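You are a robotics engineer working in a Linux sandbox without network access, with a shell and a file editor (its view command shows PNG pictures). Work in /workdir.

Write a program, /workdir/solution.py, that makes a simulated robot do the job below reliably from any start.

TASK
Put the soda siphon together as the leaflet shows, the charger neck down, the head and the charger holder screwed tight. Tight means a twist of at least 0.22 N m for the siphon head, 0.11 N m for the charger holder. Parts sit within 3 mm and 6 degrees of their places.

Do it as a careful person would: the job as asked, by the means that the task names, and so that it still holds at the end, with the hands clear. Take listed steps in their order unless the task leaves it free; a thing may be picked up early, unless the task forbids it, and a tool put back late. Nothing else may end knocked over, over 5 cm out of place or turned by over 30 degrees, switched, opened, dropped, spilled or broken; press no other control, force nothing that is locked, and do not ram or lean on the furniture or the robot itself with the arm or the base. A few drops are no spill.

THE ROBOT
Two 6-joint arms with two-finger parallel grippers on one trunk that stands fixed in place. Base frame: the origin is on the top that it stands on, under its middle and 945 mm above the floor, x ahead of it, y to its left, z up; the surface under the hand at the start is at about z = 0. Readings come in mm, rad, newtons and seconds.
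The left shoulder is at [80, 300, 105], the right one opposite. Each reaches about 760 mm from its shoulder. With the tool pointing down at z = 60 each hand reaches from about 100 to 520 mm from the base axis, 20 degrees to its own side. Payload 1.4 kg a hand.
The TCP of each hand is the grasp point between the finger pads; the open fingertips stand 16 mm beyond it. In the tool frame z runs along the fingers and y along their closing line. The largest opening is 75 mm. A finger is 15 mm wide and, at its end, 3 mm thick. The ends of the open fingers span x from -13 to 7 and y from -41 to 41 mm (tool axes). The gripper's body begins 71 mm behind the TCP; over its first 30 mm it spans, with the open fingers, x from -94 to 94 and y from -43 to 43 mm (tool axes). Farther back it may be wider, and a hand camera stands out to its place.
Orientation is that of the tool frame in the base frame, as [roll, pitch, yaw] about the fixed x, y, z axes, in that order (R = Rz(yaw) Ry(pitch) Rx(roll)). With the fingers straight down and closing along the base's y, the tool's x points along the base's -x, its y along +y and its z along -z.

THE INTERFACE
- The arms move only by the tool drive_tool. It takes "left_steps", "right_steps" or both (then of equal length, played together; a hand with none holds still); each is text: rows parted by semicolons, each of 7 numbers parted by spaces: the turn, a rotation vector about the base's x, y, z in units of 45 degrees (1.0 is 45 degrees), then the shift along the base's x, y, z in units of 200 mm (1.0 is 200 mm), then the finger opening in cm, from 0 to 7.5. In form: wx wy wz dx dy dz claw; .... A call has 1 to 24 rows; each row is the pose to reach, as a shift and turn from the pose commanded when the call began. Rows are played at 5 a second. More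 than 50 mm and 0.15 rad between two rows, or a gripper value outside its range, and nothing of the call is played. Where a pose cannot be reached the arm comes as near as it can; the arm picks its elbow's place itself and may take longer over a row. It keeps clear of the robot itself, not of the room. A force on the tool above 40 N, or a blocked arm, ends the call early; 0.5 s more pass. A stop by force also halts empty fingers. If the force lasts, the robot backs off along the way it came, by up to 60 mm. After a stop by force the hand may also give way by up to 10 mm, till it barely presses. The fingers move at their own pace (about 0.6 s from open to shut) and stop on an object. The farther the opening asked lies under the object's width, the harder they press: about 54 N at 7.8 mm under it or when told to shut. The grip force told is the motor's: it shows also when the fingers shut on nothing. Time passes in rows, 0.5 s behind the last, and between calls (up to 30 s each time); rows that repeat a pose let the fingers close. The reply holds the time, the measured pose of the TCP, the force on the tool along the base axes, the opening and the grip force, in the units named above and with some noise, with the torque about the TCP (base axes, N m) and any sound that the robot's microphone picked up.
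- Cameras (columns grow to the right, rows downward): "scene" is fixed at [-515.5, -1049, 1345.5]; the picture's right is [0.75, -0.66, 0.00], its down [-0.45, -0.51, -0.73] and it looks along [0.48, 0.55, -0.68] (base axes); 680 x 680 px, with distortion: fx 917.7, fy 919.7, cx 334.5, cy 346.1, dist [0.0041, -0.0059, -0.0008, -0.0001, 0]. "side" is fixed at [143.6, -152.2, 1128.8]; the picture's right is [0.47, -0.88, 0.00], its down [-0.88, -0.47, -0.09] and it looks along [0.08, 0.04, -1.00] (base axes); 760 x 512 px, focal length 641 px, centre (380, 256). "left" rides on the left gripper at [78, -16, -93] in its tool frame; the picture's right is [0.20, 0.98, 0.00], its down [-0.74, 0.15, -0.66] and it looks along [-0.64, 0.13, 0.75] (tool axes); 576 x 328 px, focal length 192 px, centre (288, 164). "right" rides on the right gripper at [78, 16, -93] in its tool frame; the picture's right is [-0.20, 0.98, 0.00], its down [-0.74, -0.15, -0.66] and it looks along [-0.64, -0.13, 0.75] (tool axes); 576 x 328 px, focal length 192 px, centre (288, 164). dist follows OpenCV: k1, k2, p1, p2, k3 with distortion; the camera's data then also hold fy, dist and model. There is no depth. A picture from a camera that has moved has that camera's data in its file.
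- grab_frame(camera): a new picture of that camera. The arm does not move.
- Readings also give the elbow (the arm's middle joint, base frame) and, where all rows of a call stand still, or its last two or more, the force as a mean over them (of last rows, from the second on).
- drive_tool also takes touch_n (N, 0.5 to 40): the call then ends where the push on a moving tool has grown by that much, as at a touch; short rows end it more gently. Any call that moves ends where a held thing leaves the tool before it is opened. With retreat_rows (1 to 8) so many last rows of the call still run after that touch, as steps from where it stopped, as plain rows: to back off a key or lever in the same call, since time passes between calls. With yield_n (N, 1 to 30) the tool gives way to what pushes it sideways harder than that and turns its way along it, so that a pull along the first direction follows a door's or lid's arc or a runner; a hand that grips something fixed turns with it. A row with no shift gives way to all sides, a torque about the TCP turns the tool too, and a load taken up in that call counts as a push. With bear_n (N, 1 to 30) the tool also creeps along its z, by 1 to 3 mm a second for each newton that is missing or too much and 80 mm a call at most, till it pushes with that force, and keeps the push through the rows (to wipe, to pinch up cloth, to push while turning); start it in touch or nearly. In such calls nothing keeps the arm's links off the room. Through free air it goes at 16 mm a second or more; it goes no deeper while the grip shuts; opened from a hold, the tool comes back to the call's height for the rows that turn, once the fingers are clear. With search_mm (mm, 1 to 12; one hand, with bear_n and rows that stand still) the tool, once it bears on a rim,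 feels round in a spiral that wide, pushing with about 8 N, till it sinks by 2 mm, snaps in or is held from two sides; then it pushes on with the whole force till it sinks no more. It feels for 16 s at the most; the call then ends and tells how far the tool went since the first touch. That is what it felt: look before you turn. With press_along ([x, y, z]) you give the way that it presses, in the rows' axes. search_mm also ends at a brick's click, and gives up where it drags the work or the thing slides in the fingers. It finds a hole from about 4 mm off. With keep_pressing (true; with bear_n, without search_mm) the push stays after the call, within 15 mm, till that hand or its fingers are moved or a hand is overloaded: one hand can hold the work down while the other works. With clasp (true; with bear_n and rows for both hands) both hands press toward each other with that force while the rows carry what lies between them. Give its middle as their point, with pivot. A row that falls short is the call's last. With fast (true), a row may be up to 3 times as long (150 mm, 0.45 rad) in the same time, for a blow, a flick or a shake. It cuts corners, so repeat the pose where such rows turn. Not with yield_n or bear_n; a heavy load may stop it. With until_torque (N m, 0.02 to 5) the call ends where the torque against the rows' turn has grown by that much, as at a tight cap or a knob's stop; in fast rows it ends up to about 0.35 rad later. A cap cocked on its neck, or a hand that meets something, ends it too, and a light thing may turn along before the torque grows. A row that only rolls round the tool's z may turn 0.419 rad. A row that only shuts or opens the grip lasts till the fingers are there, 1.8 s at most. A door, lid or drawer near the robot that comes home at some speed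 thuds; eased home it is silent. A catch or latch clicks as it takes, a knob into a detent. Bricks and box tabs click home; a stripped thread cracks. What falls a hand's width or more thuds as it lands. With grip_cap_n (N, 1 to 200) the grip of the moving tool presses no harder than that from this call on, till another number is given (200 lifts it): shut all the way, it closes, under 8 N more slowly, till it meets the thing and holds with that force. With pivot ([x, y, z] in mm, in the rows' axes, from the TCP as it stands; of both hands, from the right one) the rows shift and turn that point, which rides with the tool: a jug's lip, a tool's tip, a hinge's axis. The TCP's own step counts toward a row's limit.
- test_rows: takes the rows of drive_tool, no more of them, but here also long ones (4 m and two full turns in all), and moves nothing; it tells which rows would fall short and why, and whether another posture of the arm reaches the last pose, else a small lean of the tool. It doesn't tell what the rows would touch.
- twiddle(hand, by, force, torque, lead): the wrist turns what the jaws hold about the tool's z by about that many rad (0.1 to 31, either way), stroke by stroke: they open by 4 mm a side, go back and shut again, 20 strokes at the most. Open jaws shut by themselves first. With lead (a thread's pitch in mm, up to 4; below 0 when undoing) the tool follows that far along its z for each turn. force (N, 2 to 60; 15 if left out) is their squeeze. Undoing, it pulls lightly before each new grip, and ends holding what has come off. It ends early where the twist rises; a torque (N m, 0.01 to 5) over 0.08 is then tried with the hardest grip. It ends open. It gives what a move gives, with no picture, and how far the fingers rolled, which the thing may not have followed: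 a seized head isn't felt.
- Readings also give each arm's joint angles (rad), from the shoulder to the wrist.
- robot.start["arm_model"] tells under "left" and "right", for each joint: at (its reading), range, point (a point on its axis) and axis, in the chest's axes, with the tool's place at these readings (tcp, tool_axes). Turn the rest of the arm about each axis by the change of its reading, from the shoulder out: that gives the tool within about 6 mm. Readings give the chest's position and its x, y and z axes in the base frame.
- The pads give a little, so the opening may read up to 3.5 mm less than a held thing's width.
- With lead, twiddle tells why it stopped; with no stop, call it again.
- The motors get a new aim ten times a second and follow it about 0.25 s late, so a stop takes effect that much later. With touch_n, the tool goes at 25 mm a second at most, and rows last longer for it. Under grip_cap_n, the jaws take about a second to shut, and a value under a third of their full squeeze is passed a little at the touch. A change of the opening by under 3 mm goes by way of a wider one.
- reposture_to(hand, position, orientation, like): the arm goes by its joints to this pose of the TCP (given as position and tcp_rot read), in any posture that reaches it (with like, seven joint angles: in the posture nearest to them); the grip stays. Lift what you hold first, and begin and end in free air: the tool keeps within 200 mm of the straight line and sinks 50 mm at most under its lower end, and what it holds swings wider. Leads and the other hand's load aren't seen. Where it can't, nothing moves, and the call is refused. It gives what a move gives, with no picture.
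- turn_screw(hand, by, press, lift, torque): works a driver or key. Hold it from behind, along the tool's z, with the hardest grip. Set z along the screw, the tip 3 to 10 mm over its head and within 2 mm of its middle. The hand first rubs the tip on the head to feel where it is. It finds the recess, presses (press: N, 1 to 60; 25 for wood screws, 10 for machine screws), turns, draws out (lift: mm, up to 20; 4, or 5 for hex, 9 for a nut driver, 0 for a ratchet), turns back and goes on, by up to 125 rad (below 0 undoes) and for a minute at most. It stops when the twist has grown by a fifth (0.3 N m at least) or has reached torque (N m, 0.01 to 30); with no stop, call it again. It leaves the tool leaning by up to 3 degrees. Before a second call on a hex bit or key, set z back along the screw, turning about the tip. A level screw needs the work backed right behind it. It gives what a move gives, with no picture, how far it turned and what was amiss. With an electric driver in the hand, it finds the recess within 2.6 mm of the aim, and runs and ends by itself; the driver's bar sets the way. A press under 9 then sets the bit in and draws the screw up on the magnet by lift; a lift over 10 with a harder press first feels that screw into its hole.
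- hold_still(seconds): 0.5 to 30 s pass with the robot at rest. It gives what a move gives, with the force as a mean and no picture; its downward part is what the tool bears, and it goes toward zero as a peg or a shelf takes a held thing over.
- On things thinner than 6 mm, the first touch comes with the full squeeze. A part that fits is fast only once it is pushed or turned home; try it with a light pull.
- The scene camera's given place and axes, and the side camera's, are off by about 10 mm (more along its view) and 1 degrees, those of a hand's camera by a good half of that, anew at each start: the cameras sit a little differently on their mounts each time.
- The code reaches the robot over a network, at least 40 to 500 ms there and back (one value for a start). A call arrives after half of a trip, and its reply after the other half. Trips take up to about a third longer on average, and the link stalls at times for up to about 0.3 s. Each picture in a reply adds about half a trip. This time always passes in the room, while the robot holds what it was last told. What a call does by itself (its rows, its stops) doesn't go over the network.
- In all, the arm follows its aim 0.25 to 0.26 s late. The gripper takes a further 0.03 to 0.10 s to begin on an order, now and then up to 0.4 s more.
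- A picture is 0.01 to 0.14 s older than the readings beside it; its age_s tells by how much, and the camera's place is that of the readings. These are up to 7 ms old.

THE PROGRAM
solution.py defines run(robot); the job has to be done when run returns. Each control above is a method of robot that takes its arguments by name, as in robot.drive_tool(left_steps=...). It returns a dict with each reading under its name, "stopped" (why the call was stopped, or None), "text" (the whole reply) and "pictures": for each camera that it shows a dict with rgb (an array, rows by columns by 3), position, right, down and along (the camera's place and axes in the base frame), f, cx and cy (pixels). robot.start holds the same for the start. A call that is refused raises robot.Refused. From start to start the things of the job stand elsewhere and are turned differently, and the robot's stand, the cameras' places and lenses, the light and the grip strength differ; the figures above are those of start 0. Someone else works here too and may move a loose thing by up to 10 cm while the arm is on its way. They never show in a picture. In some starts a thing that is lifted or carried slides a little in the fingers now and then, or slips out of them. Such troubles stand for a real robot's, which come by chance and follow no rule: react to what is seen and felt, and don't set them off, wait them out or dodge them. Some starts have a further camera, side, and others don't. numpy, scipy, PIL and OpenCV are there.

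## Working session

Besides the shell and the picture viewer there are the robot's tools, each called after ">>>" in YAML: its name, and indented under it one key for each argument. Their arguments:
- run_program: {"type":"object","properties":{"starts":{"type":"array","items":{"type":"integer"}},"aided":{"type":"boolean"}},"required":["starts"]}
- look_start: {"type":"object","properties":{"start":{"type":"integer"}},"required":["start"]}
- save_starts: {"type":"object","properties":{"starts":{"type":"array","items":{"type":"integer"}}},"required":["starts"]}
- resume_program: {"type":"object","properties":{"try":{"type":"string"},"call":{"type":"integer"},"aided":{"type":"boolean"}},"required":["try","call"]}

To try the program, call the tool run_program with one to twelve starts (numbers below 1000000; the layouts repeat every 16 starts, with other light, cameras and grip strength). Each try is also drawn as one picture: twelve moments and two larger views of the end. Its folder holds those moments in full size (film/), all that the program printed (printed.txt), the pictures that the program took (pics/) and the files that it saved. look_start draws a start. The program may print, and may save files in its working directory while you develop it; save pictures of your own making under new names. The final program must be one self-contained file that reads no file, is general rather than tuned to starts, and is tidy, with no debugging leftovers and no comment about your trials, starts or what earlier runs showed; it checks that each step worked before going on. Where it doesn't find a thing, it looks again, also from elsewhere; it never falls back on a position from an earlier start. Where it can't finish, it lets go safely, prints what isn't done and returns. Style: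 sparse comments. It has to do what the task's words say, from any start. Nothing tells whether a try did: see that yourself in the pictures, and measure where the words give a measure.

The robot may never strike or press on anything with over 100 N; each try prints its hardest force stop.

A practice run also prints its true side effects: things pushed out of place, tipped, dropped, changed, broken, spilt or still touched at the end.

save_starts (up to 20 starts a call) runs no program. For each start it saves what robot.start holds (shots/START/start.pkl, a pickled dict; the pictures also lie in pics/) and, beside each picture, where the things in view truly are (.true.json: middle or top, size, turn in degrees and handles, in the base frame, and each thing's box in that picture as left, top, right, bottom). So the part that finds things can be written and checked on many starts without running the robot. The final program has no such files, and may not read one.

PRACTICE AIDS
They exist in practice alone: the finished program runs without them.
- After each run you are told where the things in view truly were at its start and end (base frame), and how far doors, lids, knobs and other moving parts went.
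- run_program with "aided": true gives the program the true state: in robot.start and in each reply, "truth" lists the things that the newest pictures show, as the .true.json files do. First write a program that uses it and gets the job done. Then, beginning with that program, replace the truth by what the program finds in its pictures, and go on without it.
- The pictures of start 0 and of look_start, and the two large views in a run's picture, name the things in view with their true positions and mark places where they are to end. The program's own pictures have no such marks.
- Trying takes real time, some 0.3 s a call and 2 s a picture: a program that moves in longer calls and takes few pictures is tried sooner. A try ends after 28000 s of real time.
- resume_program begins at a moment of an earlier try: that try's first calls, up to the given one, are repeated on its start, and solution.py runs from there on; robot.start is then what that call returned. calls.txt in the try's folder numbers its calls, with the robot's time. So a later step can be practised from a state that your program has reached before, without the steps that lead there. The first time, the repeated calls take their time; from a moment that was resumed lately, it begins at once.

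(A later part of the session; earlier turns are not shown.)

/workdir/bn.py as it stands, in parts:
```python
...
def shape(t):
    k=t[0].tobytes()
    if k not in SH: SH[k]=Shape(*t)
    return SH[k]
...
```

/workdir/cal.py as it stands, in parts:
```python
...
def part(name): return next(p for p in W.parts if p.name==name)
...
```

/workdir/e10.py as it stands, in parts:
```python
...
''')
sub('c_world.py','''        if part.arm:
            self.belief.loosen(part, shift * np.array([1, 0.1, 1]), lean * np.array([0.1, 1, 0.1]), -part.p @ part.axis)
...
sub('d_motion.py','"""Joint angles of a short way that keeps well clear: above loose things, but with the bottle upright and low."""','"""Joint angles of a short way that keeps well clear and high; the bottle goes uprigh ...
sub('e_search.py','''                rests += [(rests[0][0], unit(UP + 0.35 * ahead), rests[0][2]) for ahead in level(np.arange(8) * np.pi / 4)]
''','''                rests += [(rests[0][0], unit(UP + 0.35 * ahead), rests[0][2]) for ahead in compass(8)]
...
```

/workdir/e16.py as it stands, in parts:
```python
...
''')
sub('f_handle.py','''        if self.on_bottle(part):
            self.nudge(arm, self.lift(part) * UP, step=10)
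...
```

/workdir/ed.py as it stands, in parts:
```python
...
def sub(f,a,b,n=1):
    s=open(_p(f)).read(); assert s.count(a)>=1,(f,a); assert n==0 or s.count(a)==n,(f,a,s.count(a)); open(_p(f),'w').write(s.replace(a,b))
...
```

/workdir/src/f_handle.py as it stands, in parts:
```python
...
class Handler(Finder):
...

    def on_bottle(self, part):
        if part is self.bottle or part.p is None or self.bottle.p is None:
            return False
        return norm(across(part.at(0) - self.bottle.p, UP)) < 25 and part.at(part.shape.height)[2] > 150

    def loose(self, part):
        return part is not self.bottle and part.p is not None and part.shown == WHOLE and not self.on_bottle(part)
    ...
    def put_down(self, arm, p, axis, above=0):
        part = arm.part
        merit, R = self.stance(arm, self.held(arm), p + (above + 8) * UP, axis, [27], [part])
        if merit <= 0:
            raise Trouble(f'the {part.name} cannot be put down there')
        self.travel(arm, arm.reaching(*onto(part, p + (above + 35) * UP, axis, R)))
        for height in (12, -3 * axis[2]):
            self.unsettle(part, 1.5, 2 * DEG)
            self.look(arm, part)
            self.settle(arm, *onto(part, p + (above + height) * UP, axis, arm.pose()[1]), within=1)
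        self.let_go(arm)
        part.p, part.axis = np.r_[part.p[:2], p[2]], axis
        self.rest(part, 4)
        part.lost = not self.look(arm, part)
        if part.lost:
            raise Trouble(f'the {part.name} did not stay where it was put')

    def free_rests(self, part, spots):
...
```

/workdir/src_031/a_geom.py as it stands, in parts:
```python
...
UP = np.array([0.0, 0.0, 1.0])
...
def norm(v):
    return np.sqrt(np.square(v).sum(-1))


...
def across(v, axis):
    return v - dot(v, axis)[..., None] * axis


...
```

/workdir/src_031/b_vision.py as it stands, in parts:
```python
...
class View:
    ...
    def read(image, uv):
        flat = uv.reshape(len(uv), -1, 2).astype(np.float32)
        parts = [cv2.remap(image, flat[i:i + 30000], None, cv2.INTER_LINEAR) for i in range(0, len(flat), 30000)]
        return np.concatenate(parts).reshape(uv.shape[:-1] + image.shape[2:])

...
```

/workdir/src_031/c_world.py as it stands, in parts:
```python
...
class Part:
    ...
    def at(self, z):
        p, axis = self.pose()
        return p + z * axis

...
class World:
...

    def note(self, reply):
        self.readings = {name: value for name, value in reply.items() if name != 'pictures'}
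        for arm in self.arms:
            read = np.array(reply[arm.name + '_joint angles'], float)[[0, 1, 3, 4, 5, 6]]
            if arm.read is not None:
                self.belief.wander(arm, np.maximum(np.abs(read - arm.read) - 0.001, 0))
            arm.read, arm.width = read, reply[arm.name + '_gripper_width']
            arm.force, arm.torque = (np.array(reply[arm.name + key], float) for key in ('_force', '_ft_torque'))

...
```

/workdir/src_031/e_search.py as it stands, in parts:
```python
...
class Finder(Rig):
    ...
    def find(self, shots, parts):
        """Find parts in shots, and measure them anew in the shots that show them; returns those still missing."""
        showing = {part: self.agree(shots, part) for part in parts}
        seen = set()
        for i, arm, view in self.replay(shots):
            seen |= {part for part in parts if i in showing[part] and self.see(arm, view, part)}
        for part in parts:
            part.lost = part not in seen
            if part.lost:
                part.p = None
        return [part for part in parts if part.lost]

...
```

```bash
cd /workdir && cat fb.sh fz.sh; cat v/g0.txt v/g1.txt | cut -c1-220; sed -n 1,200p mock.py
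```

```text
#!/bin/bash
# fz.sh OUT SEED layouts...
export OMP_NUM_THREADS=1; out=$1; seed=$2; shift 2
for n in "$@"; do
  ev=$(python3 -c "
import random; random.seed($seed*100+$n)
E=['drop:'+p for p in 'sleeve riser head charger holder bottle'.split()]+['slide:'+p for p in 'sleeve riser head charger holder'.split()]+['move:'+p for p in 'sleeve head holder bottle'.split()]
print(' '.join(random.sample(E,$NEV)))")
  timeout 1500 python3 mock.py $n $seed blind $ev
done > $out 2>&1
#!/bin/bash
# fz.sh OUT SEED layouts...
export OMP_NUM_THREADS=1; out=$1; seed=$2; shift 2
for n in "$@"; do
  ev=$(python3 -c "
import random; random.seed($seed*100+$n)
E=['drop:'+p for p in 'sleeve riser head charger holder bottle'.split()]+['slide:'+p for p in 'sleeve riser head charger holder'.split()]+['move:'+p for p in 'sleeve head holder bottle'.split()]
print(' '.join(random.sample(E,$NEV)))")
  timeout 1500 python3 mock.py $n $seed fuzz $ev
done > $out 2>&1
0 61 ['blind'] seated 5 {'siphon head': 0.51, 'charger holder': np.float64(0.47)} hits {} sim 1500 calls 793 cpu 180 unused ['blind']
     Working on the measuring sleeve: the measuring sleeve does not sit right.
     Working on the measuring sleeve: the measuring sleeve is nowhere to be seen.
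     Working on the measuring sleeve: the measuring sleeve is nowhere to be seen.
     Working on the measuring sleeve: the measuring sleeve is nowhere to be seen.
     Working on the siphon head: the siphon head is not where it was.
maxrss 245
1 61 ['blind'] seated 5 {'siphon head': np.float64(0.5), 'charger holder': np.float64(0.45)} hits {} sim 644 calls 409 cpu 65 unused ['blind']
maxrss 246
2 61 ['blind'] seated 5 {'siphon head': np.float64(0.5), 'charger holder': np.float64(0.42)} hits {'right siphon head': (np.float64(-4.3), 375), 'right charger': (np.float64(-13.1), 382), 'right charger holder': (np.floa
     Working on the charger holder: the bottle is not where it was.
     Working on the charger holder: the bottle is nowhere to be seen.
maxrss 249
3 61 ['blind'] seated 5 {'siphon head': np.float64(0.48), 'charger holder': np.float64(0.41)} hits {} sim 577 calls 371 cpu 51 unused ['blind']
maxrss 247
4 61 ['blind'] seated 5 {'siphon head': np.float64(0.49), 'charger holder': np.float64(0.44)} hits {} sim 668 calls 418 cpu 69 unused ['blind']
     Working on the measuring sleeve: the measuring sleeve is not where it was.
     Working on the charger holder: the charger holder does not sit right.
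maxrss 244
5 61 ['blind'] seated 5 {'siphon head': 0.51, 'charger holder': np.float64(0.39)} hits {'load box': (np.float64(-16.5), 148)} sim 782 calls 474 cpu 99 unused ['blind']
     Working on the charger: the charger does not sit right.
     Working on the charger holder: the charger holder is not where it was.
     Working on the charger holder: the bottle is not where it was.
maxrss 245
6 61 ['blind'] seated 5 {'siphon head': np.float64(0.49), 'charger holder': np.float64(0.43)} hits {'load box': (np.float64(-10.3), 151), 'left siphon head': (np.float64(-6.2), 362), 'right siphon head': (np.float64(-12.
     Working on the siphon head: the siphon head is not where it was.
     Working on the siphon head: the siphon head is not screwed home.
     Working on the siphon head: the siphon head is nowhere to be seen.
maxrss 245
7 61 ['blind'] seated 5 {'siphon head': 0.51, 'charger holder': np.float64(0.36)} hits {} sim 560 calls 355 cpu 52 unused ['blind']
maxrss 244
8 61 ['blind'] seated 5 {'siphon head': np.float64(0.48), 'charger holder': np.float64(0.45)} hits {} sim 760 calls 460 cpu 104 unused ['blind']
     Working on the measuring sleeve: the measuring sleeve is not where it was.
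     Working on the siphon head: the bottle is not where it was.
     Working on the siphon head: the bottle is nowhere to be seen.
maxrss 246
9 61 ['blind'] seated 5 {'siphon head': 0.51, 'charger holder': np.float64(0.46)} hits {} sim 862 calls 519 cpu 118 unused ['blind']
     Working on the riser tube: the riser tube is not where it was.
     Working on the charger holder: the bottle is not where it was.
     Working on the charger holder: the bottle is not where it was.
maxrss 245
Terminated                 timeout 1500 python3 mock.py $n $seed blind $ev
15 62 ['blind', 'slide:head', 'drop:holder'] seated 5 {'siphon head': np.float64(0.46), 'charger holder': np.float64(0.45)} hits {} sim 659 calls 415 cpu 62 unused ['blind']
        mock: lying charger holder [309.  -3.  17.] 302
     Working on the charger holder: the charger holder slipped out of the right hand.
maxrss 249
14 62 ['blind', 'drop:bottle', 'move:sleeve'] seated 5 {'siphon head': np.float64(0.51), 'charger holder': np.float64(0.37)} hits {} sim 813 calls 515 cpu 116 unused ['blind']
     Working on the measuring sleeve: the bottle slipped out of the left hand.
     Working on the measuring sleeve: the bottle is not where it was.
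        mock: moved measuring sleeve [268. 285.]
     Working on the measuring sleeve: the measuring sleeve is not where it was.
maxrss 245
13 62 ['blind', 'drop:head', 'slide:charger'] seated 5 {'siphon head': np.float64(0.43), 'charger holder': np.float64(0.49)} hits {} sim 686 calls 449 cpu 58 unused ['blind']
        mock: lying siphon head [240. -67.  23.] 79
     Working on the siphon head: the siphon head slipped out of the left hand.
maxrss 248
12 62 ['blind', 'drop:riser', 'drop:holder'] seated 5 {'siphon head': np.float64(0.44), 'charger holder': np.float64(0.42)} hits {'table': (np.float64(-0.4), 402)} sim 827 calls 529 cpu 72 unused ['blind']
        mock: lying riser tube [270. 371.   9.] 288
     Working on the riser tube: the riser tube slipped out of the left hand.
        mock: lying riser tube [261.  -2.   9.] 0
        mock: lying charger holder [249.  80.  17.] 106
     Working on the charger holder: the charger holder slipped out of the left hand.
        mock: lying charger holder [261.   1.  17.] 0
     Working on the charger holder: the charger holder did not stay where it was put.
maxrss 245
11 62 ['blind', 'drop:charger', 'drop:holder'] seated 5 {'siphon head': np.float64(0.5), 'charger holder': np.float64(0.47)} hits {'table': (np.float64(-1.1), 279)} sim 701 calls 441 cpu 65 unused ['blind']
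        mock: lying charger [489. 305.   9.] 334
     Working on the charger: the charger slipped out of the left hand.
        mock: lying charger [218. -44.   9.] -90
     Working on the charger holder: the charger holder slipped out of the left hand.
maxrss 245
10 62 ['blind', 'drop:riser', 'drop:charger'] seated 5 {'siphon head': np.float64(0.45), 'charger holder': np.float64(0.44)} hits {'table': (np.float64(-0.2), 107)} sim 755 calls 488 cpu 76 unused ['blind']
        mock: lying riser tube [95. 98.  9.] 163
     Working on the riser tube: stopped in row 3: the held thing left the tool.
     Working on the riser tube: the riser tube is not where it was.
        mock: lying charger [202. 150.   9.] 329
     Working on the charger: the charger slipped out of the right hand.
maxrss 248
9 62 ['blind', 'slide:holder', 'drop:sleeve'] seated 5 {'siphon head': np.float64(0.48), 'charger holder': np.float64(0.45)} hits {'table': (np.float64(-0.1), 65)} sim 833 calls 518 cpu 99 unused ['blind']
        mock: lying measuring sleeve [143. 109.  14.] 232
     Working on the measuring sleeve: the measuring sleeve slipped out of the left hand.
        mock: lying measuring sleeve [218.  45.  14.] 90
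     Working on the measuring sleeve: the measuring sleeve does not sit right.
     Working on the charger holder: the charger holder is not where it was.
     Working on the charger holder: the bottle is not where it was.
maxrss 245
8 62 ['blind', 'slide:holder', 'slide:riser'] seated 5 {'siphon head': 0.51, 'charger holder': np.float64(0.42)} hits {'table': (np.float64(-2.6), 107)} sim 778 calls 468 cpu 97 unused ['blind']
     Working on the riser tube: the bottle is not seen where it should be.
        mock: lying riser tube [ 175. -118.    9.] 179
     Working on the riser tube: the riser tube did not stay where it was put.
maxrss 244
7 62 ['blind', 'slide:head', 'drop:holder'] seated 5 {'siphon head': np.float64(0.51), 'charger holder': np.float64(0.39)} hits {} sim 697 calls 449 cpu 60 unused ['blind']
     Working on the charger holder: stopped in row 3: the held thing left the tool.
     Working on the charger holder: the charger holder is not where it was.
maxrss 245
6 62 ['blind', 'move:holder', 'slide:riser'] seated 5 {'siphon head': np.float64(0.47), 'charger holder': np.float64(0.4)} hits {'load box': (np.float64(-10.4), 118)} sim 595 calls 368 cpu 54 unused ['blind']
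        mock: moved charger holder [ 329. -289.]
     Working on the charger holder: the charger holder is not where it was.
maxrss 245
5 62 ['blind', 'drop:bottle', 'slide:holder'] seated 5 {'siphon head': np.float64(0.48), 'charger holder': np.float64(0.43)} hits {'load box': (np.float64(-15.7), 155)} sim 712 calls 444 cpu 84 unused ['blind', 'slide:ho
     Working on the measuring sleeve: stopped in row 3: the held thing left the tool.
     Working on the siphon head: the bottle is not where it was.
maxrss 245
4 62 ['blind', 'drop:riser', 'drop:charger'] seated 5 {'siphon head': 0.51, 'charger holder': np.float64(0.41)} hits {'table': (np.float64(-1.2), 371)} sim 888 calls 538 cpu 75 unused ['blind']
        mock: lying riser tube [351.  84.   9.] 76
     Working on the riser tube: the riser tube slipped out of the left hand.
     Working on the riser tube: the riser tube is not where it was.
     Working on the riser tube: the measuring sleeve has come off.
        mock: lying riser tube [312.  90.   9.] -179
     Working on the riser tube: the riser tube did not stay where it was put.
        mock: lying charger [364. 137.   9.] 166
     Working on the charger: the charger slipped out of the left hand.
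        mock: lying charger [306.  92.   9.] 90
     Working on the charger: the charger is not where it was.
maxrss 245
# crude stand-in for the robot: kinematics, rule-based contacts and a flat renderer.  mock.py LAYOUT SEED [events]
import pickle,sys,os,json,time,glob,shutil
N,SEED=int(sys.argv[1]),int(sys.argv[2]); EV=sys.argv[3:]
D=f'/workdir/runs/m{N}_{SEED}'; shutil.rmtree(D,ignore_errors=True); os.makedirs(D); src=open('/workdir/solution.py').read(); os.chdir(D); open('solution.py','w').write(src); exec(compile(src,D+'/solution.py','exec'))
rng=np.random.default_rng(SEED); INV={v:k for k,v in NM.items()}
class Mock:
    class Refused(Exception): pass
    def __init__(s):
        st=pickle.load(open(f'/workdir/shots/{N}/start.pkl','rb')); T={}
        for f in glob.glob(f'/workdir/shots/{N}/pics/000_*.true.json'):
            for t in json.load(open(f))['things']: T[NM.get(t['name'],t['name'])]=t
        w=s.w=World(); w.note(st); s.t=0; s.seat={}; s.turned={}; s.hits={}; s.cap={}; s.tz={}; s.twist={}; s.ev=list(EV)
        for k in NM.values(): getattr(w,k).p=np.r_[T[k]['centre'][:2],round(T[k]['foot_top_z'][0])].astype(float)
        w.block.p=np.array(T['parts block']['centre'],float); w.block.R=turn(UP*T['parts block']['yaw']*DEG)
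        x,y=T['leaflet']['centre'][:2]; yaw=(T['leaflet']['yaw']+90)*DEG; s.board=BOARD@turn(yaw*UP).T+[x,y,0]
        w.leaflet.R=turn(yaw*UP)@basis(unit(BOARD[3]-BOARD[0]),[0,-1,0]); w.leaflet.p=s.board.mean(0)+46*w.leaflet.R[:,2]
        for a in w.arms: a.error[:6]=rng.normal(size=6)*JOINT_OFFSET*.9; a.cmd=forward(a.read,a.side); a.eye=a.eye+rng.normal(size=3)*2; a.on=None; s.tz[a]=0
        s.start=s.reply(); s.start['pictures']={a.name:s.render(a) for a in w.arms}
    def reply(s,stopped=None):
        r=dict(text='',stopped=stopped,time_s=s.t)
        for a in s.w.arms: r.update({a.name+'_joint angles':np.insert(a.read,2,0),a.name+'_position':forward(a.read,a.side)[0],a.name+'_gripper_width':round(a.width,1),a.name+'_gripper_force':0,a.name+'_force':[0,0,round(getattr(a,'fz',0),1)],a.name+'_ft_torque':[0,0,round(s.tz[a]+rng.normal()*.04,2)]})
        return r
    def grab_frame(s,camera):
        pic=s.render(getattr(s.w,camera))
        if 'blind' in s.ev:
            s.dark=rng.uniform()<(.6 if getattr(s,'dark',0) else .06)
            if s.dark and DEV.n>36: pic['rgb']=np.clip(rng.normal(size=pic['rgb'].shape)*1.5+(170,150,125),0,255).astype(np.uint8)
        s.t+=.5; return {'pictures':{camera:pic},'truth':[dict(name=INV[KEY[p.name]],centre=p.at(p.shape.height/2).round(),tilt=round(np.arccos(min(p.pose()[1][2],1))/DEG)) for p in s.w.parts]}
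    def render(s,a):
        w=s.w; p,R=a.pose(); eye=p+R@a.eye; C=a.lens@R.T; im=np.full((656,1152,3),(170,150,125),np.uint8); items=[]
        def col(c,k=0): return np.array([182,162,137])*np.exp(np.linalg.solve(TINTS.T,c)+k)-12
        def add(X,c,key=None): items.append((norm(X.mean(0)-eye) if key is None else key,X,c))
        ring=level(np.arange(32)*np.pi/16)
        def pieces(part,z0=-1):
            q,ax=part.pose(); rr=ring@turn(swing(UP,ax+1e-9)).T; P=part.shape.profile; out=[]
            for (r0,h0),(r1,h1) in zip(P[:-1],P[1:]):
                if h1-h0>.3 and h1>z0: h0=max(h0,z0); out.append((q+ax*(h0+h1)/2,np.vstack([q+h0*ax+r0*rr,q+h1*ax+r1*rr]),col(part.colour[0],.28+.08*(r0>12))*(.8 if part is w.sleeve and r0<12 else 1),max(r0,r1)))
            return out
        bz=w.bottle.pose()[0]
        for part in w.parts:
            q,ax=part.pose(); z0=-1
            if w.block.gap(q+ax*2)<0: z0=52-q[2]
            inb=part is not w.bottle and norm((q-bz)[:2])<6 and ax[2]>.9
            if inb and not FITS[part.name].thread: z0=FITS[part.name].mouth+bz[2]-q[2]
            for m,X,c,r in pieces(part,z0): add(X,c,norm(m-eye)-(120 if inb and FITS[part.name].thread else 0)-(40 if z0>0 and not inb else 0)-(40 if part is w.holder and inb else 0))
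        B=w.block.p+(grid([-1,1],[-1,1],[-1,1])*BLOCK_HALF)@w.block.R.T; d=norm(w.block.p-eye); add(B,col([-.7,.22,.24]),d+20); add(B[1::2],col([-.3,.22,.24]),d+19); add(s.board,col([.3,0,0]),2000)
        for b in w.other(a).balls(): add(b[:3]+ring@C*b[3]*.8,(50,50,50))
        for f in finger_corners(a.width)+[HOUSING]: add(p+f@R.T,(45,45,45),-500)
        for _,X,c in sorted(items,key=lambda i:-i[0]):
            L=(X-eye)@C.T; 
            if (L[:,2]<5).any():
                if (L[:,2]>5).sum()<2 or len(X)==32: continue
                L[:,2]=np.maximum(L[:,2],5)
            uv=np.clip((L[:,:2]/L[:,2:]*192+[288,164])*2-.5,-2e4,2e4); cv2.fillConvexPoly(im,cv2.convexHull(np.round(uv*16).astype(np.int32)),np.clip(c,0,255).tolist(),8,4)
        im=np.clip(cv2.resize(im,(576,328),interpolation=cv2.INTER_AREA)+rng.normal(size=(328,576,3))*1.5,0,255).astype(np.uint8)
        return dict(rgb=im,position=eye,right=C[0],down=C[1],along=C[2],f=192.,cx=288.,cy=164.)
    def lay(s,part,xy=None,az=None):
        m=part.at(part.shape.height/2)*[1,1,0] if xy is None else np.r_[xy,0]; ax=part.pose()[1]; az=(bearing(ax) if abs(ax[2])<.8 else rng.uniform(0,6.28)) if az is None else az
        part.arm=None; part.p,part.axis=part.shape.lying(az); part.p=part.p+m
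        for _ in range(200):
            b=part.balls()
            if min((o.gap(b[:,:3])-b[:,3]).min() for o in s.w.solids(part))>2: break
            part.p=part.p+np.r_[rng.normal(size=2)*8,0]
        print('   mock: lying',part.name,part.at(part.shape.height/2).round(),round(az/DEG))
    def release(s,a):
        part,b=a.part,s.w.bottle; part.p,part.axis=part.pose(); part.arm=a.part=None
        if part is not b and norm((part.p-b.p)[:2])<6 and 10<part.p[2]<FITS[part.name].mouth-1: s.seat[part]=FITS[part.name].rest; s.turned[part]=0
        elif part.axis[2]>.98 and part.p[2]<(25 if part is b else 8) and part not in(s.w.riser,s.w.charger): part.p[2]=0; part.axis=UP
        else: s.lay(part)
    def drive_tool(s,**kw):
        w=s.w; a=w.left if 'left_steps' in kw else w.right; rows=np.array([r.split() for r in kw[a.name+'_steps'].split(';')],float); b=w.bottle
        P=a.cmd[0]+np.vstack([[0,0,0],rows[:,3:6]*200]); Rs=turn(np.vstack([[0,0,0],rows[:,:3]*np.pi/4]))@a.cmd[1]; x,y=strides(P,Rs); k=3 if kw.get('fast') else 1
        if len(rows)>24 or x.max()>50*k or y.max()>.15*k or rows[:,6].max()>7.5: print('   mock: REFUSED',x.max(),y.max()); raise s.Refused('too long')
        s.t+=len(rows)*.2+.9; stop=None
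        if 'fuzz' in s.ev and rng.uniform()<(.05 if a.part else .012): n=int(rng.integers(1,len(rows)+1)); rows=rows[:n]; stop=f'force {dev_n()}'
        for p,R,op in zip(P[1:],Rs[1:],rows[:,6]*10):
            az0=bearing(-a.pose()[1][:,0]); q,room=inverse(p,R,a.side,0); q=np.clip(q,JOINT_LOW-.035,JOINT_HIGH+.035)
            if room<-.05: s.hits['reach '+a.name]=(round(room,2),dev_n())
            a.cmd=p,R; a.read=q+rng.normal(size=6)*.0007; part=a.part
            lo=tip_height(*a.pose(),a.width); a.fz=max(-lo,0)*1.7
            if lo<0: a.read=inverse(p-UP*lo,R,a.side,0)[0]
            if part:
                tip=part.at(0); floor=0 if part.pose()[1][2]>.9 else -99
                if part is not b and norm((tip-b.p)[:2])<16 and tip[2]>10:
                    f=FITS[part.name]; floor=f.rest if a.inside or norm((tip-b.p)[:2])<(5 if f.thread else 1.6) else f.mouth; a.inside=max(tip[2],floor)<f.mouth-.5
                if tip[2]<floor: a.read=inverse(p+UP*(floor-tip[2]),R,a.side,0)[0]
                for e in s.ev:
                    if e=='drop:'+KEY[part.name] and rng.uniform()<.12:
                        s.ev.remove(e); s.release(a); a.width=0; a.cmd=forward(a.read,a.side); return s.reply('stopped in row 3: the held thing left the tool')
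                    if e=='slide:'+KEY[part.name] and rng.uniform()<.1: s.ev.remove(e); T=turn([0,5*DEG,0]); part.p=T@part.p+[2,0,2]; part.axis=T@part.axis
            if a.on is not None and a.on in s.seat:
                c=a.on; th=FITS[c.name].thread; s.turned[c]=min(s.turned[c]+((az0-bearing(-a.pose()[1][:,0]))/DEG+180)%360-180,1080+17); tw=max(s.turned[c]-1080,0)*.03
                s.tz[a],s.tz[w.other(a)]=tw,-tw; s.twist[c.name]=round(max(s.twist.get(c.name,0),tw),2); s.seat[c]=FITS[c.name].rest-min(s.turned[c],1080)/360*th.pitch
                if w.other(a).on is not b: s.hits['unheld']=dev_n()
            tcp,Rt=a.pose()
            for e in list(s.ev):
                if e[:4] in('move','topp'):
                    o=getattr(w,e.split(':')[1])
                    if norm(o.at(o.shape.height)-tcp)<90:
                        s.ev.remove(e); xy=o.p[:2]+level(rng.uniform(0,6.28))[:2]*90
                        if e[0]=='t': s.lay(o,xy)
                        else: o.p=np.r_[xy,0]; print('   mock: moved',o.name,xy.round())
            if op>a.width:
                if a.part: s.release(a)
                if a.on in s.turned: s.turned[a.on]=min(s.turned[a.on],1080)
                a.on=None; a.width=op; s.tz={x:0 for x in s.tz}
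            elif not a.part and a.on is None and op<a.width:
                was=a.width; a.width=op
                for o in sorted(w.parts,key=lambda o:-o.shape.radius_at(np.clip((tcp-o.at(0))@o.axis,0,o.shape.height-3))):
                    z=(tcp-o.at(0))@o.pose()[1]; g=Rt.T@(o.at(z)-tcp); r=float(o.shape.radius_at(min(z,o.shape.height-3)))
                    if op<2*r and 0<z<o.shape.height+11 and abs(g[1])+r<was/2+1 and norm(g[[0,2]])<15:
                        a.width=2*r-1.2
                        if abs(g[1])>3: s.hits['offcentre '+o.name]=(g.round(1).tolist(),dev_n())
                        if o in s.seat and FITS[o.name].thread and w.other(a).on is b or o is b and kw.get('grip_cap_n')==40 and z<130 and len(s.seat)>2: a.on=o
                        else: ax=unit(Rt.T@o.axis*[1,0,1]); o.p,o.axis,o.arm,a.part=g*[1,0,1]-z*ax,ax,a,o; a.inside=s.seat.pop(o,None) is not None
                        break
            for o,z in s.seat.items(): o.p,o.axis=b.at(z),b.pose()[1]
            X,rad=arm_balls(a.q,a.side,a.width)
            def hit(n,g):
                if g<0 and g<s.hits.get(n,(0,))[0]: s.hits[n]=(round(g,1),dev_n())
            for o in w.solids(a.part,w.stands[a is w.right]):
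                g=o.gap(X,hull=True)-rad; near=isinstance(o,Part) and norm(across(tcp-o.at(0),o.pose()[1]))<45; nm=getattr(o,'name','box')
                hit(f'{a.name} {nm}',g[:-16].min() if near else g.min())
                if a.part and o not in s.seat and o is not b and not(o is w.block and a.part.at(0)[2]<53): L=a.part.balls(); hit(f'load {nm}',(o.gap(tcp+L[:,:3]@Rt.T)-L[:,3]).min()+3)
            hit('arms',(ball_gap(X,np.vstack([w.other(a).balls(),MAST]))-rad).min()); hit('table',(tcp+np.vstack(finger_corners(a.width))@Rt.T)[:,2].min()); hit('table body',(X[:-16,2]-rad[:-16]).min())
        if stop: a.cmd=forward(a.read,a.side)
        return s.reply(stop)
def dev_n(): return DEV.n
_D=Dev
def Dev(r):
    global DEV; DEV=_D(r); DEV.keep=lambda *a:0; return DEV
m=Mock(); t=time.time(); import io,contextlib; buf=io.StringIO()
with contextlib.redirect_stdout(buf): run(m)
print(N,SEED,EV,'seated',len(m.seat),m.twist,'hits',m.hits,f'sim {m.t:.0f} calls {DEV.n} cpu {time.time()-t:.0f}','unused',m.ev); print(''.join('     '+l+'\n' for l in buf.getvalue().split('\n') if l and 'is in place' not in l),end='')
import resource; print("maxrss",resource.getrusage(resource.RUSAGE_SELF).ru_maxrss//1024)
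```

```bash
cd /workdir && cat src/b_vision.py
```

```text
# ---------------------------------------------------------------- round parts in pictures

class Shape:
    """A solid of revolution: (radius, height) from the bottom up, the heights of its creases, its top holes."""

    def __init__(self, profile, creases=(), holes=()):
        self.profile = np.array(profile, float)
        self.creases, self.holes = tuple(creases), tuple(holes)
        self.radius, self.height = self.profile.max(0)

    def radius_at(self, z):
        heights = np.maximum.accumulate(self.profile[:, 1]) + 1e-6 * np.arange(len(self.profile))
        return np.interp(z, heights, self.profile[:, 0], left=-99, right=-99)

    def gap(self, r, z):
        """About the distance of points (radius, height) from the surface; below 0 inside."""
        a, b = self.profile[:-1], self.profile[1:]
        r, z = r[..., None], z[..., None]
        h = np.maximum(a[:, 1] - z, z - b[:, 1])
        return corner_gap(r - np.maximum(a[:, 0], b[:, 0]), h).min(-1)

    def topped(self, part, z):
        """This shape with another one set into or onto it, its lower end at height z."""
        upper = part.profile + [0, z]
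        if part.profile[0, 0] > self.radius_at(z + 1):
            joint = [self.profile[self.profile[:, 1] < z], [(self.radius_at(z - 0.01), z)], upper]
        else:
            joint = [self.profile, [(part.radius_at(self.height - z - 1), self.height)],
                     upper[upper[:, 1] > self.height - 0.01]]
        profile = np.vstack(joint)
        profile = profile[np.r_[True, norm(np.diff(profile, axis=0)) > 0.05]]
        return Shape(profile, self.creases + tuple(c + z for c in part.creases), part.holes)

    def lying(self, azimuth):
        """Pose on its side, its middle over the origin and its top toward `azimuth`."""
        slopes = span(0.2, 0.002)[:, None]
        heights = (self.profile[:, 0] * np.cos(slopes) - (self.profile[:, 1] - self.height / 2) * np.sin(slopes)).max(1)
        axis = unit(level(azimuth) + UP * np.tan(slopes[heights.argmin()]))
        return UP * heights.min() - axis * self.height / 2, axis

    @lru_cache(3000)
    def outline(self, out, up, step):
        """Visible edge points and their tangents for an eye `out` along x from the axis and `up` above the bottom."""
        P = np.vstack([[0, self.profile[0, 1]], self.profile, [0, self.height]])
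        d = np.diff(P, axis=0)
        length = norm(d)
        nr, nz = d[:, 1] / length, -d[:, 0] / length
        cos = (P[:-1, 0] - nz * (up - P[:-1, 1]) / np.maximum(nr, 1e-9)) / out
        points, tangents = [np.zeros((0, 3))], [np.zeros((0, 3))]
        for k in np.flatnonzero((nr > 1e-3) & (np.abs(cos) < 1)):
            n = max(1, round(length[k] / step))
            rz = P[k] + ((np.arange(n) + 0.5) / n)[:, None] * d[k]
            for sign in (1, -1):
                lift = np.array([[cos[k], sign * np.sqrt(1 - cos[k] ** 2), 0], UP])
                points.append(rz @ lift)
                tangents.append(np.tile(d[k] @ lift / length[k], (n, 1)))
        rings = [(*P[k], k) for k in range(1, len(P) - 1)]
        if up > self.height + 0.15 * out:
            rings += [(r, self.height, 0) for r in self.holes]
        for r, z, k in rings:
            n = max(8, int(2 * np.pi * r / step))
            a = (np.arange(n) + 0.5) * 2 * np.pi / n
            if k:
                below, above = (nr[j] * (out * np.cos(a) - r) + nz[j] * (up - z) > 0 for j in (k - 1, k))
                convex = d[k - 1, 0] * d[k, 1] > d[k - 1, 1] * d[k, 0]
                crease = any(abs(z - c) < 0.01 for c in self.creases)
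                a = a[((below ^ above) & convex) | (below & above & crease)]
            points.append(r * level(a) + z * UP)
            tangents.append(level(a + np.pi / 2))
        X, T = np.vstack(points), np.vstack(tangents)
        ray = X[:, None] + unit([out, 0, up] - X)[:, None] * np.geomspace(1.5, 2.5 * self.radius + 20, 14)[:, None]
        seen = (np.hypot(ray[..., 0], ray[..., 1]) > self.radius_at(ray[..., 2]) - 0.3).all(1)
        return X[seen], T[seen]


BOTTLE = Shape([(42, 0), (42, 5), (40, 9.5), (29.1, 9.7), (29, 138.4), (28.2, 145.3), (26.9, 149.9), (23.7, 156.3),
                (20.7, 160.4), (17.4, 164.7), (17.3, 178), (16.2, 180)], [9.7], [12.3])
SLEEVE = Shape([(11, 0), (11, 50.7), (15.8, 50.7), (15.8, 59)], [50.7, 59], [4.8])
RISER = Shape([(3.5, 0), (3.5, 160.8), (14.3, 160.8), (14.3, 170)])
HEAD = Shape([(23.1, 0), (23.1, 29.4), (21.7, 40.4), (16.9, 46.5), (12.4, 46.6), (12.4, 63.5)], [46.6], [9.3])
CHARGER = Shape([(4, 0), (4, 8), (9, 16), (9, 60), (8.1, 62.9), (6.1, 64.5)])
HOLDER = Shape([(16.7, 0), (16.7, 55), (16, 58.4), (14.6, 61.3), (9.8, 63.8), (4, 65)])
HEAD_WITH_LEVER = Shape([(23, 0), (23, 8), (55, 8), (55, 45), (20, 45), (17, 49), (13, 49), (13, 64)])
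WHOLE = (-1, 999)

FINGER = np.array([(7.7, 0, 15.7), (-6.8, 0, 11.9), (-48.1, 0, -45), (7.4, 1.95, 17.35), (7.7, 7.3, -12.95),
                   (7.8, 22, -48), (8, 29, -60), (8, 0, -72), (8, 29, -72), (-60, 0, -70)])
FINGER_EDGES = [(0, 1, 3), (1, 2, 14), (3, 4, 7), (4, 5, 10)]
HOUSING = grid((-80, 12), (-60, 60), (-66, -110))


def finger_corners(opening):
    return [(FINGER + [0, opening / 2, 0]) * [1, s, 1] for s in (1, -1)]


DIRECTIONS, SLIDE = 12, 12
TINTS = np.array([[1 / 3, 1 / 3, 1 / 3], [1, -1, 0], [0, 1, -1]]).T


@cache
def slides(reach):
    return grid(span(reach, 1), span(reach, 1))


def in_sight(eye, X, balls, solids):
    """Which lines from `eye` to X miss all balls and solids."""
    ray, length = unit(X - eye), norm(X - eye)[:, None]
    to = balls[:, :3] - eye[..., None, :]
    t = dot(ray[:, None], to)
    clear = ~((dot(to, to) - t ** 2 < balls[:, 3] ** 2) & (t > 0) & (t < length)).any(1)
    for solid in solids:
        middle, size = solid.bounds()
        t = dot(middle - eye, ray)[:, None]
        near = np.flatnonzero(norm(eye + t * ray - middle) < size)
        t = np.clip(t + np.linspace(-size, size, 40), 0, length - 3)[near]
        clear[near] &= solid.gap(X[near, None] + (t - length[near])[..., None] * ray[near, None]).min(1) > 0.7
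    return clear


class View:
    """One picture with its camera: `eye` is its place, the rows of R are right, down and along."""

    def __init__(self, picture):
        self.eye = np.array(picture['position'], float)
        self.R = turn(rotvec(np.array([picture[k] for k in ('right', 'down', 'along')], float)))
        self.focal = np.array([picture['f'], picture.get('fy', picture['f'])])
        self.centre = np.array([picture['cx'], picture['cy']]) - 0.5
        self.rgb = cv2.GaussianBlur(np.asarray(picture['rgb'], np.float32) + 12, (0, 0), 0.7)
        self.free = np.ones(self.rgb.shape[:2], np.float32)
        self.balls, self.solids, self.white = np.zeros((0, 4)), [], None

    def pixels(self, X):
        local = (X - self.eye) @ self.R.T
        return local[..., :2] / np.maximum(local[..., 2:], 1) * self.focal + self.centre

    def ground(self, uv, z):
        """Where pixels' rays meet the level plane at height z; far off where they miss it."""
        ray = np.c_[(uv - self.centre) / self.focal, np.ones(len(uv))] @ self.R
        t = (z - self.eye[2]) / ray[:, 2:]
        return self.eye + ray * np.where(t > 0, t, 1e4)

    def normals(self, X, T):
        d = unit(self.pixels(X + 0.01 * T) - self.pixels(X))
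        return np.stack([-d[..., 1], d[..., 0]], -1)

    def cover(self, X):
        hull = cv2.convexHull(np.round(self.pixels(X)).astype(np.int32))
        cv2.fillConvexPoly(self.free, hull, 0)
        cv2.polylines(self.free, [hull], True, 0, 4)

    @staticmethod
    def read(image, uv):
        flat = uv.reshape(len(uv), -1, 2).astype(np.float32)
        parts = [cv2.remap(image, flat[i:i + 30000], None, cv2.INTER_LINEAR) for i in range(0, len(flat), 30000)]
        return np.concatenate(parts).reshape(uv.shape[:-1] + image.shape[2:])

    def open_at(self, uv):
        inside = ((uv > 2) & (uv < np.array(self.free.shape[::-1]) - 3)).all(-1)
        return inside & (self.read(self.free, uv) > 0.99)

    def likeness(self, rgb, colour):
        """Near 1 for that colour: brightness and two hues beside the counter's, then their spreads."""
        tint = np.log(np.maximum(rgb, 1) / self.white) @ TINTS
        return np.exp(-(norm((tint - colour[0]) / colour[1]) / 1.5) ** 4)

    def unblocked(self, X):
        return in_sight(self.eye, X, self.balls, self.solids)

    @cached_property
    def edge_maps(self):
        """For each edge direction: near 1 on a clear edge, about 0 in clutter. The last map is `free`."""
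        soft = np.log(cv2.GaussianBlur(self.rgb, (0, 0), 0.8))
        gx, gy = (cv2.Sobel(soft, -1, i, 1 - i) / 8 for i in (1, 0))
        xx, xy, yy, maps = dot(gx, gx), dot(gx, gy), dot(gy, gy), []
        for c, s, _ in level(np.arange(DIRECTIONS) * np.pi / DIRECTIONS).tolist():
            a = np.abs(xx * c * c + 2 * xy * c * s + yy * s * s)
            a, b = np.sqrt(a), np.sqrt(np.abs(xx + yy - a))
            maps.append((a - b) / (a + b + 0.03) * self.free)
        return np.pad(maps + [self.free], ((0, 0), (2 * SLIDE,) * 2, (2 * SLIDE,) * 2))

    def sweep(self, uv, n, reach):
        """How well edge points fit the picture when slid by up to `reach` whole pixels: slides and scores."""
        windows = sliding_window_view(self.edge_maps, (2 * reach + 1,) * 2, (1, 2))
        direction = np.round(bearing(n) / np.pi * DIRECTIONS).astype(int) % DIRECTIONS
        u, v = np.clip(np.round(uv).astype(int) + 2 * SLIDE - reach, 0, np.array(windows.shape[2:0:-1]) - 1).T
        score = windows[direction, v, u].sum(0) / (windows[-1, v, u].sum(0) + 0.1 * len(uv) + 5)
        return slides(reach), score.T.ravel()

    def nearest_edges(self, uv, n, reach):
        """Offset along n to the likeliest edge within `reach` pixels, and its weight."""
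        offsets = span(reach + 1, 0.5)
        line = uv[:, None] + offsets[:, None] * n[:, None]
        strip = sum(self.read(self.rgb, line + k * n[:, None, ::-1] * [1, -1]) for k in (-1, 0, 1)) / 3
        g = norm((strip[:, 2:] - strip[:, :-2]) / (strip.mean(1, keepdims=True) + 1))
        before, mid, after, offsets = g[:, :-2], g[:, 1:-1], g[:, 2:], offsets[2:-2]
        merit = ((mid >= before) & (mid > after)) * mid / (mid + 0.06) * np.exp(-(offsets / reach) ** 2)
        i = merit.argmax(1)
        a, b, c, merit = (v[np.arange(len(i)), i] for v in (before, mid, after, merit))
        fine = 0.25 * np.clip((a - c) / np.minimum(a - 2 * b + c, -1e-9), -1, 1)
        return offsets[i] + fine, (merit > 0) * b ** 2 / (b ** 2 + 0.04 ** 2)

    def edge_points(self, shape, p, axis, heights=WHOLE, grain=1.0):
        up = (self.eye - p) @ axis
        out = self.eye - p - up * axis
        R = np.array([unit(out), skew(axis) @ unit(out), axis])
        out, up = max(round(norm(out) / grain), 1) * grain, round(up / grain) * grain
        reach = np.hypot(out, up - (max(heights[0], 0) + min(heights[1], shape.height)) / 2)
        X, T = shape.outline(out, up, 2.5 * reach / self.focal[0])
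        keep = (X[:, 2] > heights[0]) & (X[:, 2] < heights[1])
        return X[keep] @ R + p, T[keep] @ R

    def visible(self, X, T):
        keep = ((X - self.eye) @ self.R[2] > 20) & self.unblocked(X)
        if len(X):
            keep &= self.open_at(self.pixels(X))
        return X[keep], T[keep]


@dataclass
class Sight:
    """A rigid model matched to a picture: turned by R about `pivot`, then shifted."""
    pivot: np.ndarray
    shift: np.ndarray = field(default_factory=lambda: np.zeros(3))
    R: np.ndarray = field(default_factory=lambda: np.eye(3))
    quality = merit = count = reach = girth = 0
    info = prior = p = axis = rest = None

    def moved(self, X):
        return (X - self.pivot) @ self.R.T + self.pivot + self.shift

    def at(self, z):
        return self.p + z * self.axis


def refine(view, model, sight, prior, reaches=(4, 3, 2, 2, 1.5, 1.5)):
    """Pull a model onto the picture's edges. `model(sight)` gives its edge points and tangents."""
    sight.prior = prior
    for reach in reaches:
        X, T = view.visible(*model(sight))
        if len(X) < 10:
            sight.quality = 0
            break
        n, local = view.normals(X, T), (X - view.eye) @ view.R.T
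        offset, weight = view.nearest_edges(view.pixels(X), n, reach)
        g = n * view.focal / local[:, 2:]
        g = np.c_[g, -dot(g, local[:, :2]) / local[:, 2]] @ view.R
        A = np.c_[g, np.cross(X - sight.pivot - sight.shift, g)]
        state, step = np.r_[sight.shift, rotvec(sight.R)], np.zeros(6)
        for _ in range(5):
            miss = offset - A @ step
            w = weight / (1 + (miss / (0.25 * reach + 0.1)) ** 2) ** 2 * min(3, 300 / len(X))
            sight.info = A.T @ (A * w[:, None])
            step = np.linalg.solve(sight.info + prior, A.T @ (w * offset) - prior @ state)
        sight.shift, sight.R = sight.shift + step[:3], turn(step[3:]) @ sight.R
        sight.quality, sight.count = float(np.mean(weight * np.exp(-(miss / 0.7) ** 2))), len(X)
    return sight


def match(view, model, pivot, doubt, lean_doubt, tries):
    """The likeliest sights round a model's expected pose, which is uncertain by `doubt` mm and `lean_doubt` rad."""
    X, T = model(Sight(pivot))
    keep = view.unblocked(X)
    X, T = X[keep], T[keep]
    ray, depth = unit(pivot - view.eye), (pivot - view.eye) @ view.R[2]
    if len(X) < 10 or depth < 30:
        return []
    X, T = X[::len(X) // 100 + 1], T[::len(X) // 100 + 1]
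    n, pixel = view.normals(X, T), depth / view.focal[0]
    size = np.clip(np.ptp(view.pixels(X), axis=0).max() / 2, 5, 90)
    reach = int(min(SLIDE, 2.5 * doubt / pixel + 1))
    tiles = span(2.4 * doubt, (2 * reach + 1) * pixel)
    places = grid(tiles, tiles, span(2 * doubt, max(2.0 / size * depth, doubt / 2))) @ [view.R[0], view.R[1], ray]
    found = []
    for roll in span(2 * lean_doubt, max(3.0 / size, lean_doubt)):
        R = turn(roll * ray)
        for place in places[(norm(places) < 2.6 * doubt) & (places @ view.R[2] > -0.6 * depth)]:
            slide, score = view.sweep(view.pixels((X - pivot) @ R.T + pivot + place), n, reach)
            best = np.argsort(-score)[:12]
            shifts = place + slide[best] @ view.R[:2] * (depth + place @ view.R[2]) / view.focal[0]
            score = score[best] - 0.01 * (dot(shifts, shifts) / doubt ** 2 + (roll / lean_doubt) ** 2)
            found += zip(score, shifts, [R] * 12)
    prior = np.diag([doubt ** -2.0] * 3 + [lean_doubt ** -2.0] * 3)
    starts, sights = [], []
    for _, shift, R in sorted(found, key=lambda f: -f[0])[:500]:
        if len(starts) < tries and all(norm(across(shift - s, ray)) > 2.5 * pixel or norm(shift - s) > 3 / size * depth
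                                       for s in starts):
            starts.append(shift)
            sights.append(refine(view, model, Sight(pivot, shift, R), prior))
    return sights


def find_round(view, part, doubt, lean_doubt):
    """Match a part's outline. A vivid part's colour rules out matches that take its highlight for an edge."""
    def model(sight):
        return view.edge_points(part.shape, sight.moved(p), sight.R @ axis, part.shown)

    p, axis = part.pose()
    X, _ = view.visible(*view.edge_points(part.shape, p, axis, part.shown))
    pivot = p + axis * (np.mean((X - p) @ axis) if len(X) else part.shape.height / 2)
    sights = match(view, model, pivot, doubt, lean_doubt, 6 if part.vivid else 3)
    for s in sights:
        s.p, s.axis, s.girth = s.moved(p), s.R @ axis, np.median(norm(across(X - p, axis))) if len(X) else 1
        s.merit = s.quality * s.count / (s.count + 15) - 0.005 * dot(s.shift, s.shift) / doubt ** 2
    if part.vivid and view.white is not None:
        shares = [s.quality > 0.38 and colour_match(view, part, s, 0.5, np.linspace(-0.8, 0.8, 7)) for s in sights]
        sights = [s for s, share in zip(sights, shares) if share > max(0.8 * max(shares), 0.25)]
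    return max(sights[:3], key=lambda s: s.merit, default=Sight(pivot))


def colour_match(view, part, sight, lower=1.0, sides=(-0.6, 0, 0.6)):
    """The share of a sighted part that has the part's colour, in the `lower` fraction of its coloured band."""
    z = np.interp(np.linspace(0, lower, 5), (0, 1), part.coloured)[:, None, None]
    side = np.outer(sides, unit(np.cross(sight.axis, sight.pivot - view.eye)))
    X = (sight.at(z) + side * part.shape.radius_at(z)).reshape(-1, 3)
    X = view.visible(X, X)[0]
    return view.likeness(view.read(view.rgb, view.pixels(X)), part.colour).mean() if len(X) > 2 else 0.5


def scan(view, part, rests, within, tries=4):
    """Sightings of a part that rests in one of the poses `rests`, shifted over the counter to places `within`."""
    tint = cv2.dilate(cv2.blur(view.likeness(view.rgb, part.colour), (3, 3)), np.ones((5, 5))) * view.free
    tile, mark = 2 * SLIDE + 1, np.mean(part.coloured)
    corners = grid(*(np.linspace(0, n - tile, n // tile + 1).astype(int) for n in tint.shape[::-1]))
    tint = sliding_window_view(tint.T, (tile, tile))[tuple(corners.T)].reshape(len(corners), -1)
    tiles, tint = corners[tint.max(1) > 0.5] + SLIDE, tint[tint.max(1) > 0.5]
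    found = []
    for foot, axis, heights in rests:
        X = view.ground(tiles, foot[2] + mark * axis[2])
        near = np.flatnonzero((norm(X - view.eye) < 650) & within(X))
        for i in near[view.unblocked(X[near])]:
            E, T = view.edge_points(part.shape, X[i] - mark * axis, axis, heights, grain=20)
            E, T = E[::len(E) // 70 + 1], T[::len(E) // 70 + 1]
            slide, score = view.sweep(view.pixels(E), view.normals(E, T), SLIDE)
            j = (score * tint[i]).argmax()
            found.append((score[j] * tint[i, j], view.ground(tiles[i] + slide[j:j + 1], X[i, 2])[0], axis, heights))
    sights = []
    for _, middle, axis, heights in sorted(found, key=lambda f: -f[0])[:tries]:
        p, doubt = middle - mark * axis, 0.025 * norm(middle - view.eye)
        sight = refine(view, lambda s: view.edge_points(part.shape, s.moved(p), s.R @ axis, heights),
                       Sight(middle), np.diag([doubt ** -2.0] * 3 + [(4 * DEG) ** -2] * 3))
        sight.p, sight.axis, sight.rest = sight.moved(p), sight.R @ axis, (p, axis, heights)
        sight.merit = sight.quality * sight.count / (sight.count + 12) * min(1, 2 * colour_match(view, part, sight))
        sight.reach = norm(middle - view.eye)
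        sights.append(sight)
    return sights


def frame_score(view, corners, places, slack):
    """How well a rectangle's edges fit the picture at each place (x, y, turn), within `slack` pixels."""
    sides = np.roll(corners, -1, 0) - corners
    X = (corners[:, None] + np.linspace(0.05, 0.95, 10)[:, None] * sides[:, None]).reshape(-1, 3)
    R = np.swapaxes(turn(places[:, 2:] * UP), 1, 2)
    X, T = X @ R + places[:, None] * [1, 1, 0], np.repeat(unit(sides), 10, 0) @ R
    maps = np.array([cv2.dilate(m, np.ones((2 * slack + 1,) * 2)) - cv2.blur(np.abs(m), (25, 25))
                     for m in view.edge_maps[:-1]]) * view.edge_maps[-1]
    direction = np.round(bearing(view.normals(X, T)) / np.pi * DIRECTIONS).astype(int) % DIRECTIONS
    u, v = np.moveaxis(np.clip(view.pixels(X) + 2 * SLIDE + 0.5, 0, np.array(maps.shape[:0:-1]) - 1).astype(int), -1, 0)
    return (maps[direction, v, u] * ((X - view.eye) @ view.R[2] > 50)).sum(1)


def finger_outline(opening):
    X, T = [], []
    for corners in finger_corners(opening):
        for a, b, n in FINGER_EDGES:
            X.append(corners[a] + np.linspace(0.12, 0.88, n)[:, None] * (corners[b] - corners[a]))
            T.append(np.tile(unit(corners[b] - corners[a]), (n, 1)))
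    return np.vstack(X), np.vstack(T)


def find_fingers(view):
    """Match the open fingers in a view whose camera is given in tool axes."""
    X, T = finger_outline(FULL_OPEN)
    n, shifts = view.normals(X, T), grid(span(11, 1), span(11, 1), span(22, 2)) @ view.R
    u, v = np.moveaxis(np.round(view.pixels(X + shifts[:, None])).astype(int) + 2 * SLIDE, -1, 0)
    score = view.edge_maps[np.round(bearing(n) / np.pi * DIRECTIONS).astype(int) % DIRECTIONS, v, u].mean(1)
    sight = Sight(view.eye, shifts[score.argmax()])
    prior = np.diag([8.0 ** -2] * 3 + [(0.5 * DEG) ** -2] * 3)
    return refine(view, lambda s: (s.moved(X), T @ s.R.T), sight, prior)
```

```bash
cd /workdir && rm -rf src_037 && cp -r src src_037 && cat > /tmp/p.py <<'EOF'
exec(open('/workdir/ed.py').read())
ob='''    def on_bottle(self, part):
        if part is self.bottle or part.p is None or self.bottle.p is None:
            return False
        return norm(across(part.at(0) - self.bottle.p, UP)) < 25 and part.at(part.shape.height)[2] > 150

'''
sub('f_handle.py',ob,'')
sub('c_world.py','''    def note(self, reply):''',ob+'''    def note(self, reply):''')
sub('e_search.py','''returns those still missing."""
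        showing =''','''returns those still missing.

        The arms go on keeping clear of where the bottle, or a part on it, was last."""
        last = {part: (part.p, part.axis) for part in parts if part is self.bottle or self.on_bottle(part)}
        showing =''')
sub('e_search.py','''            if part.lost:
                part.p = None
''','''            if part.lost:
                part.p, part.axis = last.get(part, (None, UP))
''')
EOF
python3 /tmp/p.py && diff -r src src_037; ./mk.sh; export OMP_NUM_THREADS=1
(timeout 560 python3 mock.py 2 61 blind; timeout 300 python3 mock.py 8 61 blind) > v/h0.txt 2>&1 &
(timeout 560 python3 mock.py 6 61 blind; timeout 300 python3 mock.py 0 61 blind) > v/h1.txt 2>&1 &
wait; cut -c1-330 v/h0.txt v/h1.txt
```

```text
diff -r src/c_world.py src_037/c_world.py
232,236d231
<     def on_bottle(self, part):
<         if part is self.bottle or part.p is None or self.bottle.p is None:
<             return False
<         return norm(across(part.at(0) - self.bottle.p, UP)) < 25 and part.at(part.shape.height)[2] > 150
< 
diff -r src/e_search.py src_037/e_search.py
98,101c98
<         """Find parts in shots, and measure them anew in the shots that show them; returns those still missing.
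< 
<         The arms go on keeping clear of where the bottle, or a part on it, was last."""
<         last = {part: (part.p, part.axis) for part in parts if part is self.bottle or self.on_bottle(part)}
---
>         """Find parts in shots, and measure them anew in the shots that show them; returns those still missing."""
109c106
<                 part.p, part.axis = last.get(part, (None, UP))
---
>                 part.p = None
diff -r src/f_handle.py src_037/f_handle.py
130a131,135
>     def on_bottle(self, part):
>         if part is self.bottle or part.p is None or self.bottle.p is None:
>             return False
>         return norm(across(part.at(0) - self.bottle.p, UP)) < 25 and part.at(part.shape.height)[2] > 150
> 
2 61 ['blind'] seated 5 {'siphon head': np.float64(0.5), 'charger holder': np.float64(0.39)} hits {} sim 733 calls 444 cpu 120 unused ['blind']
     Working on the charger holder: the bottle is not where it was.
     Working on the charger holder: the bottle is nowhere to be seen.
maxrss 248
8 61 ['blind'] seated 5 {'siphon head': np.float64(0.49), 'charger holder': np.float64(0.43)} hits {} sim 1029 calls 582 cpu 125 unused ['blind']
     Working on the measuring sleeve: the measuring sleeve is not where it was.
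     Working on the siphon head: the bottle is not where it was.
     Working on the siphon head: the bottle is nowhere to be seen.
     Working on the charger: the charger does not sit right.
     Working on the charger: the charger is nowhere to be seen.
maxrss 245
6 61 ['blind'] seated 5 {'siphon head': 0.51, 'charger holder': np.float64(0.38)} hits {'load box': (np.float64(-10.3), 151)} sim 1035 calls 577 cpu 111 unused ['blind']
     Working on the siphon head: the siphon head is not where it was.
     Working on the siphon head: the siphon head is not screwed home.
     Working on the siphon head: the siphon head is nowhere to be seen.
     Working on the charger holder: the charger holder is not where it was.
maxrss 245
0 61 ['blind'] seated 5 {'siphon head': np.float64(0.51), 'charger holder': np.float64(0.37)} hits {} sim 894 calls 525 cpu 113 unused ['blind']
     Working on the measuring sleeve: the measuring sleeve does not sit right.
     Working on the measuring sleeve: the measuring sleeve is nowhere to be seen.
maxrss 245
```

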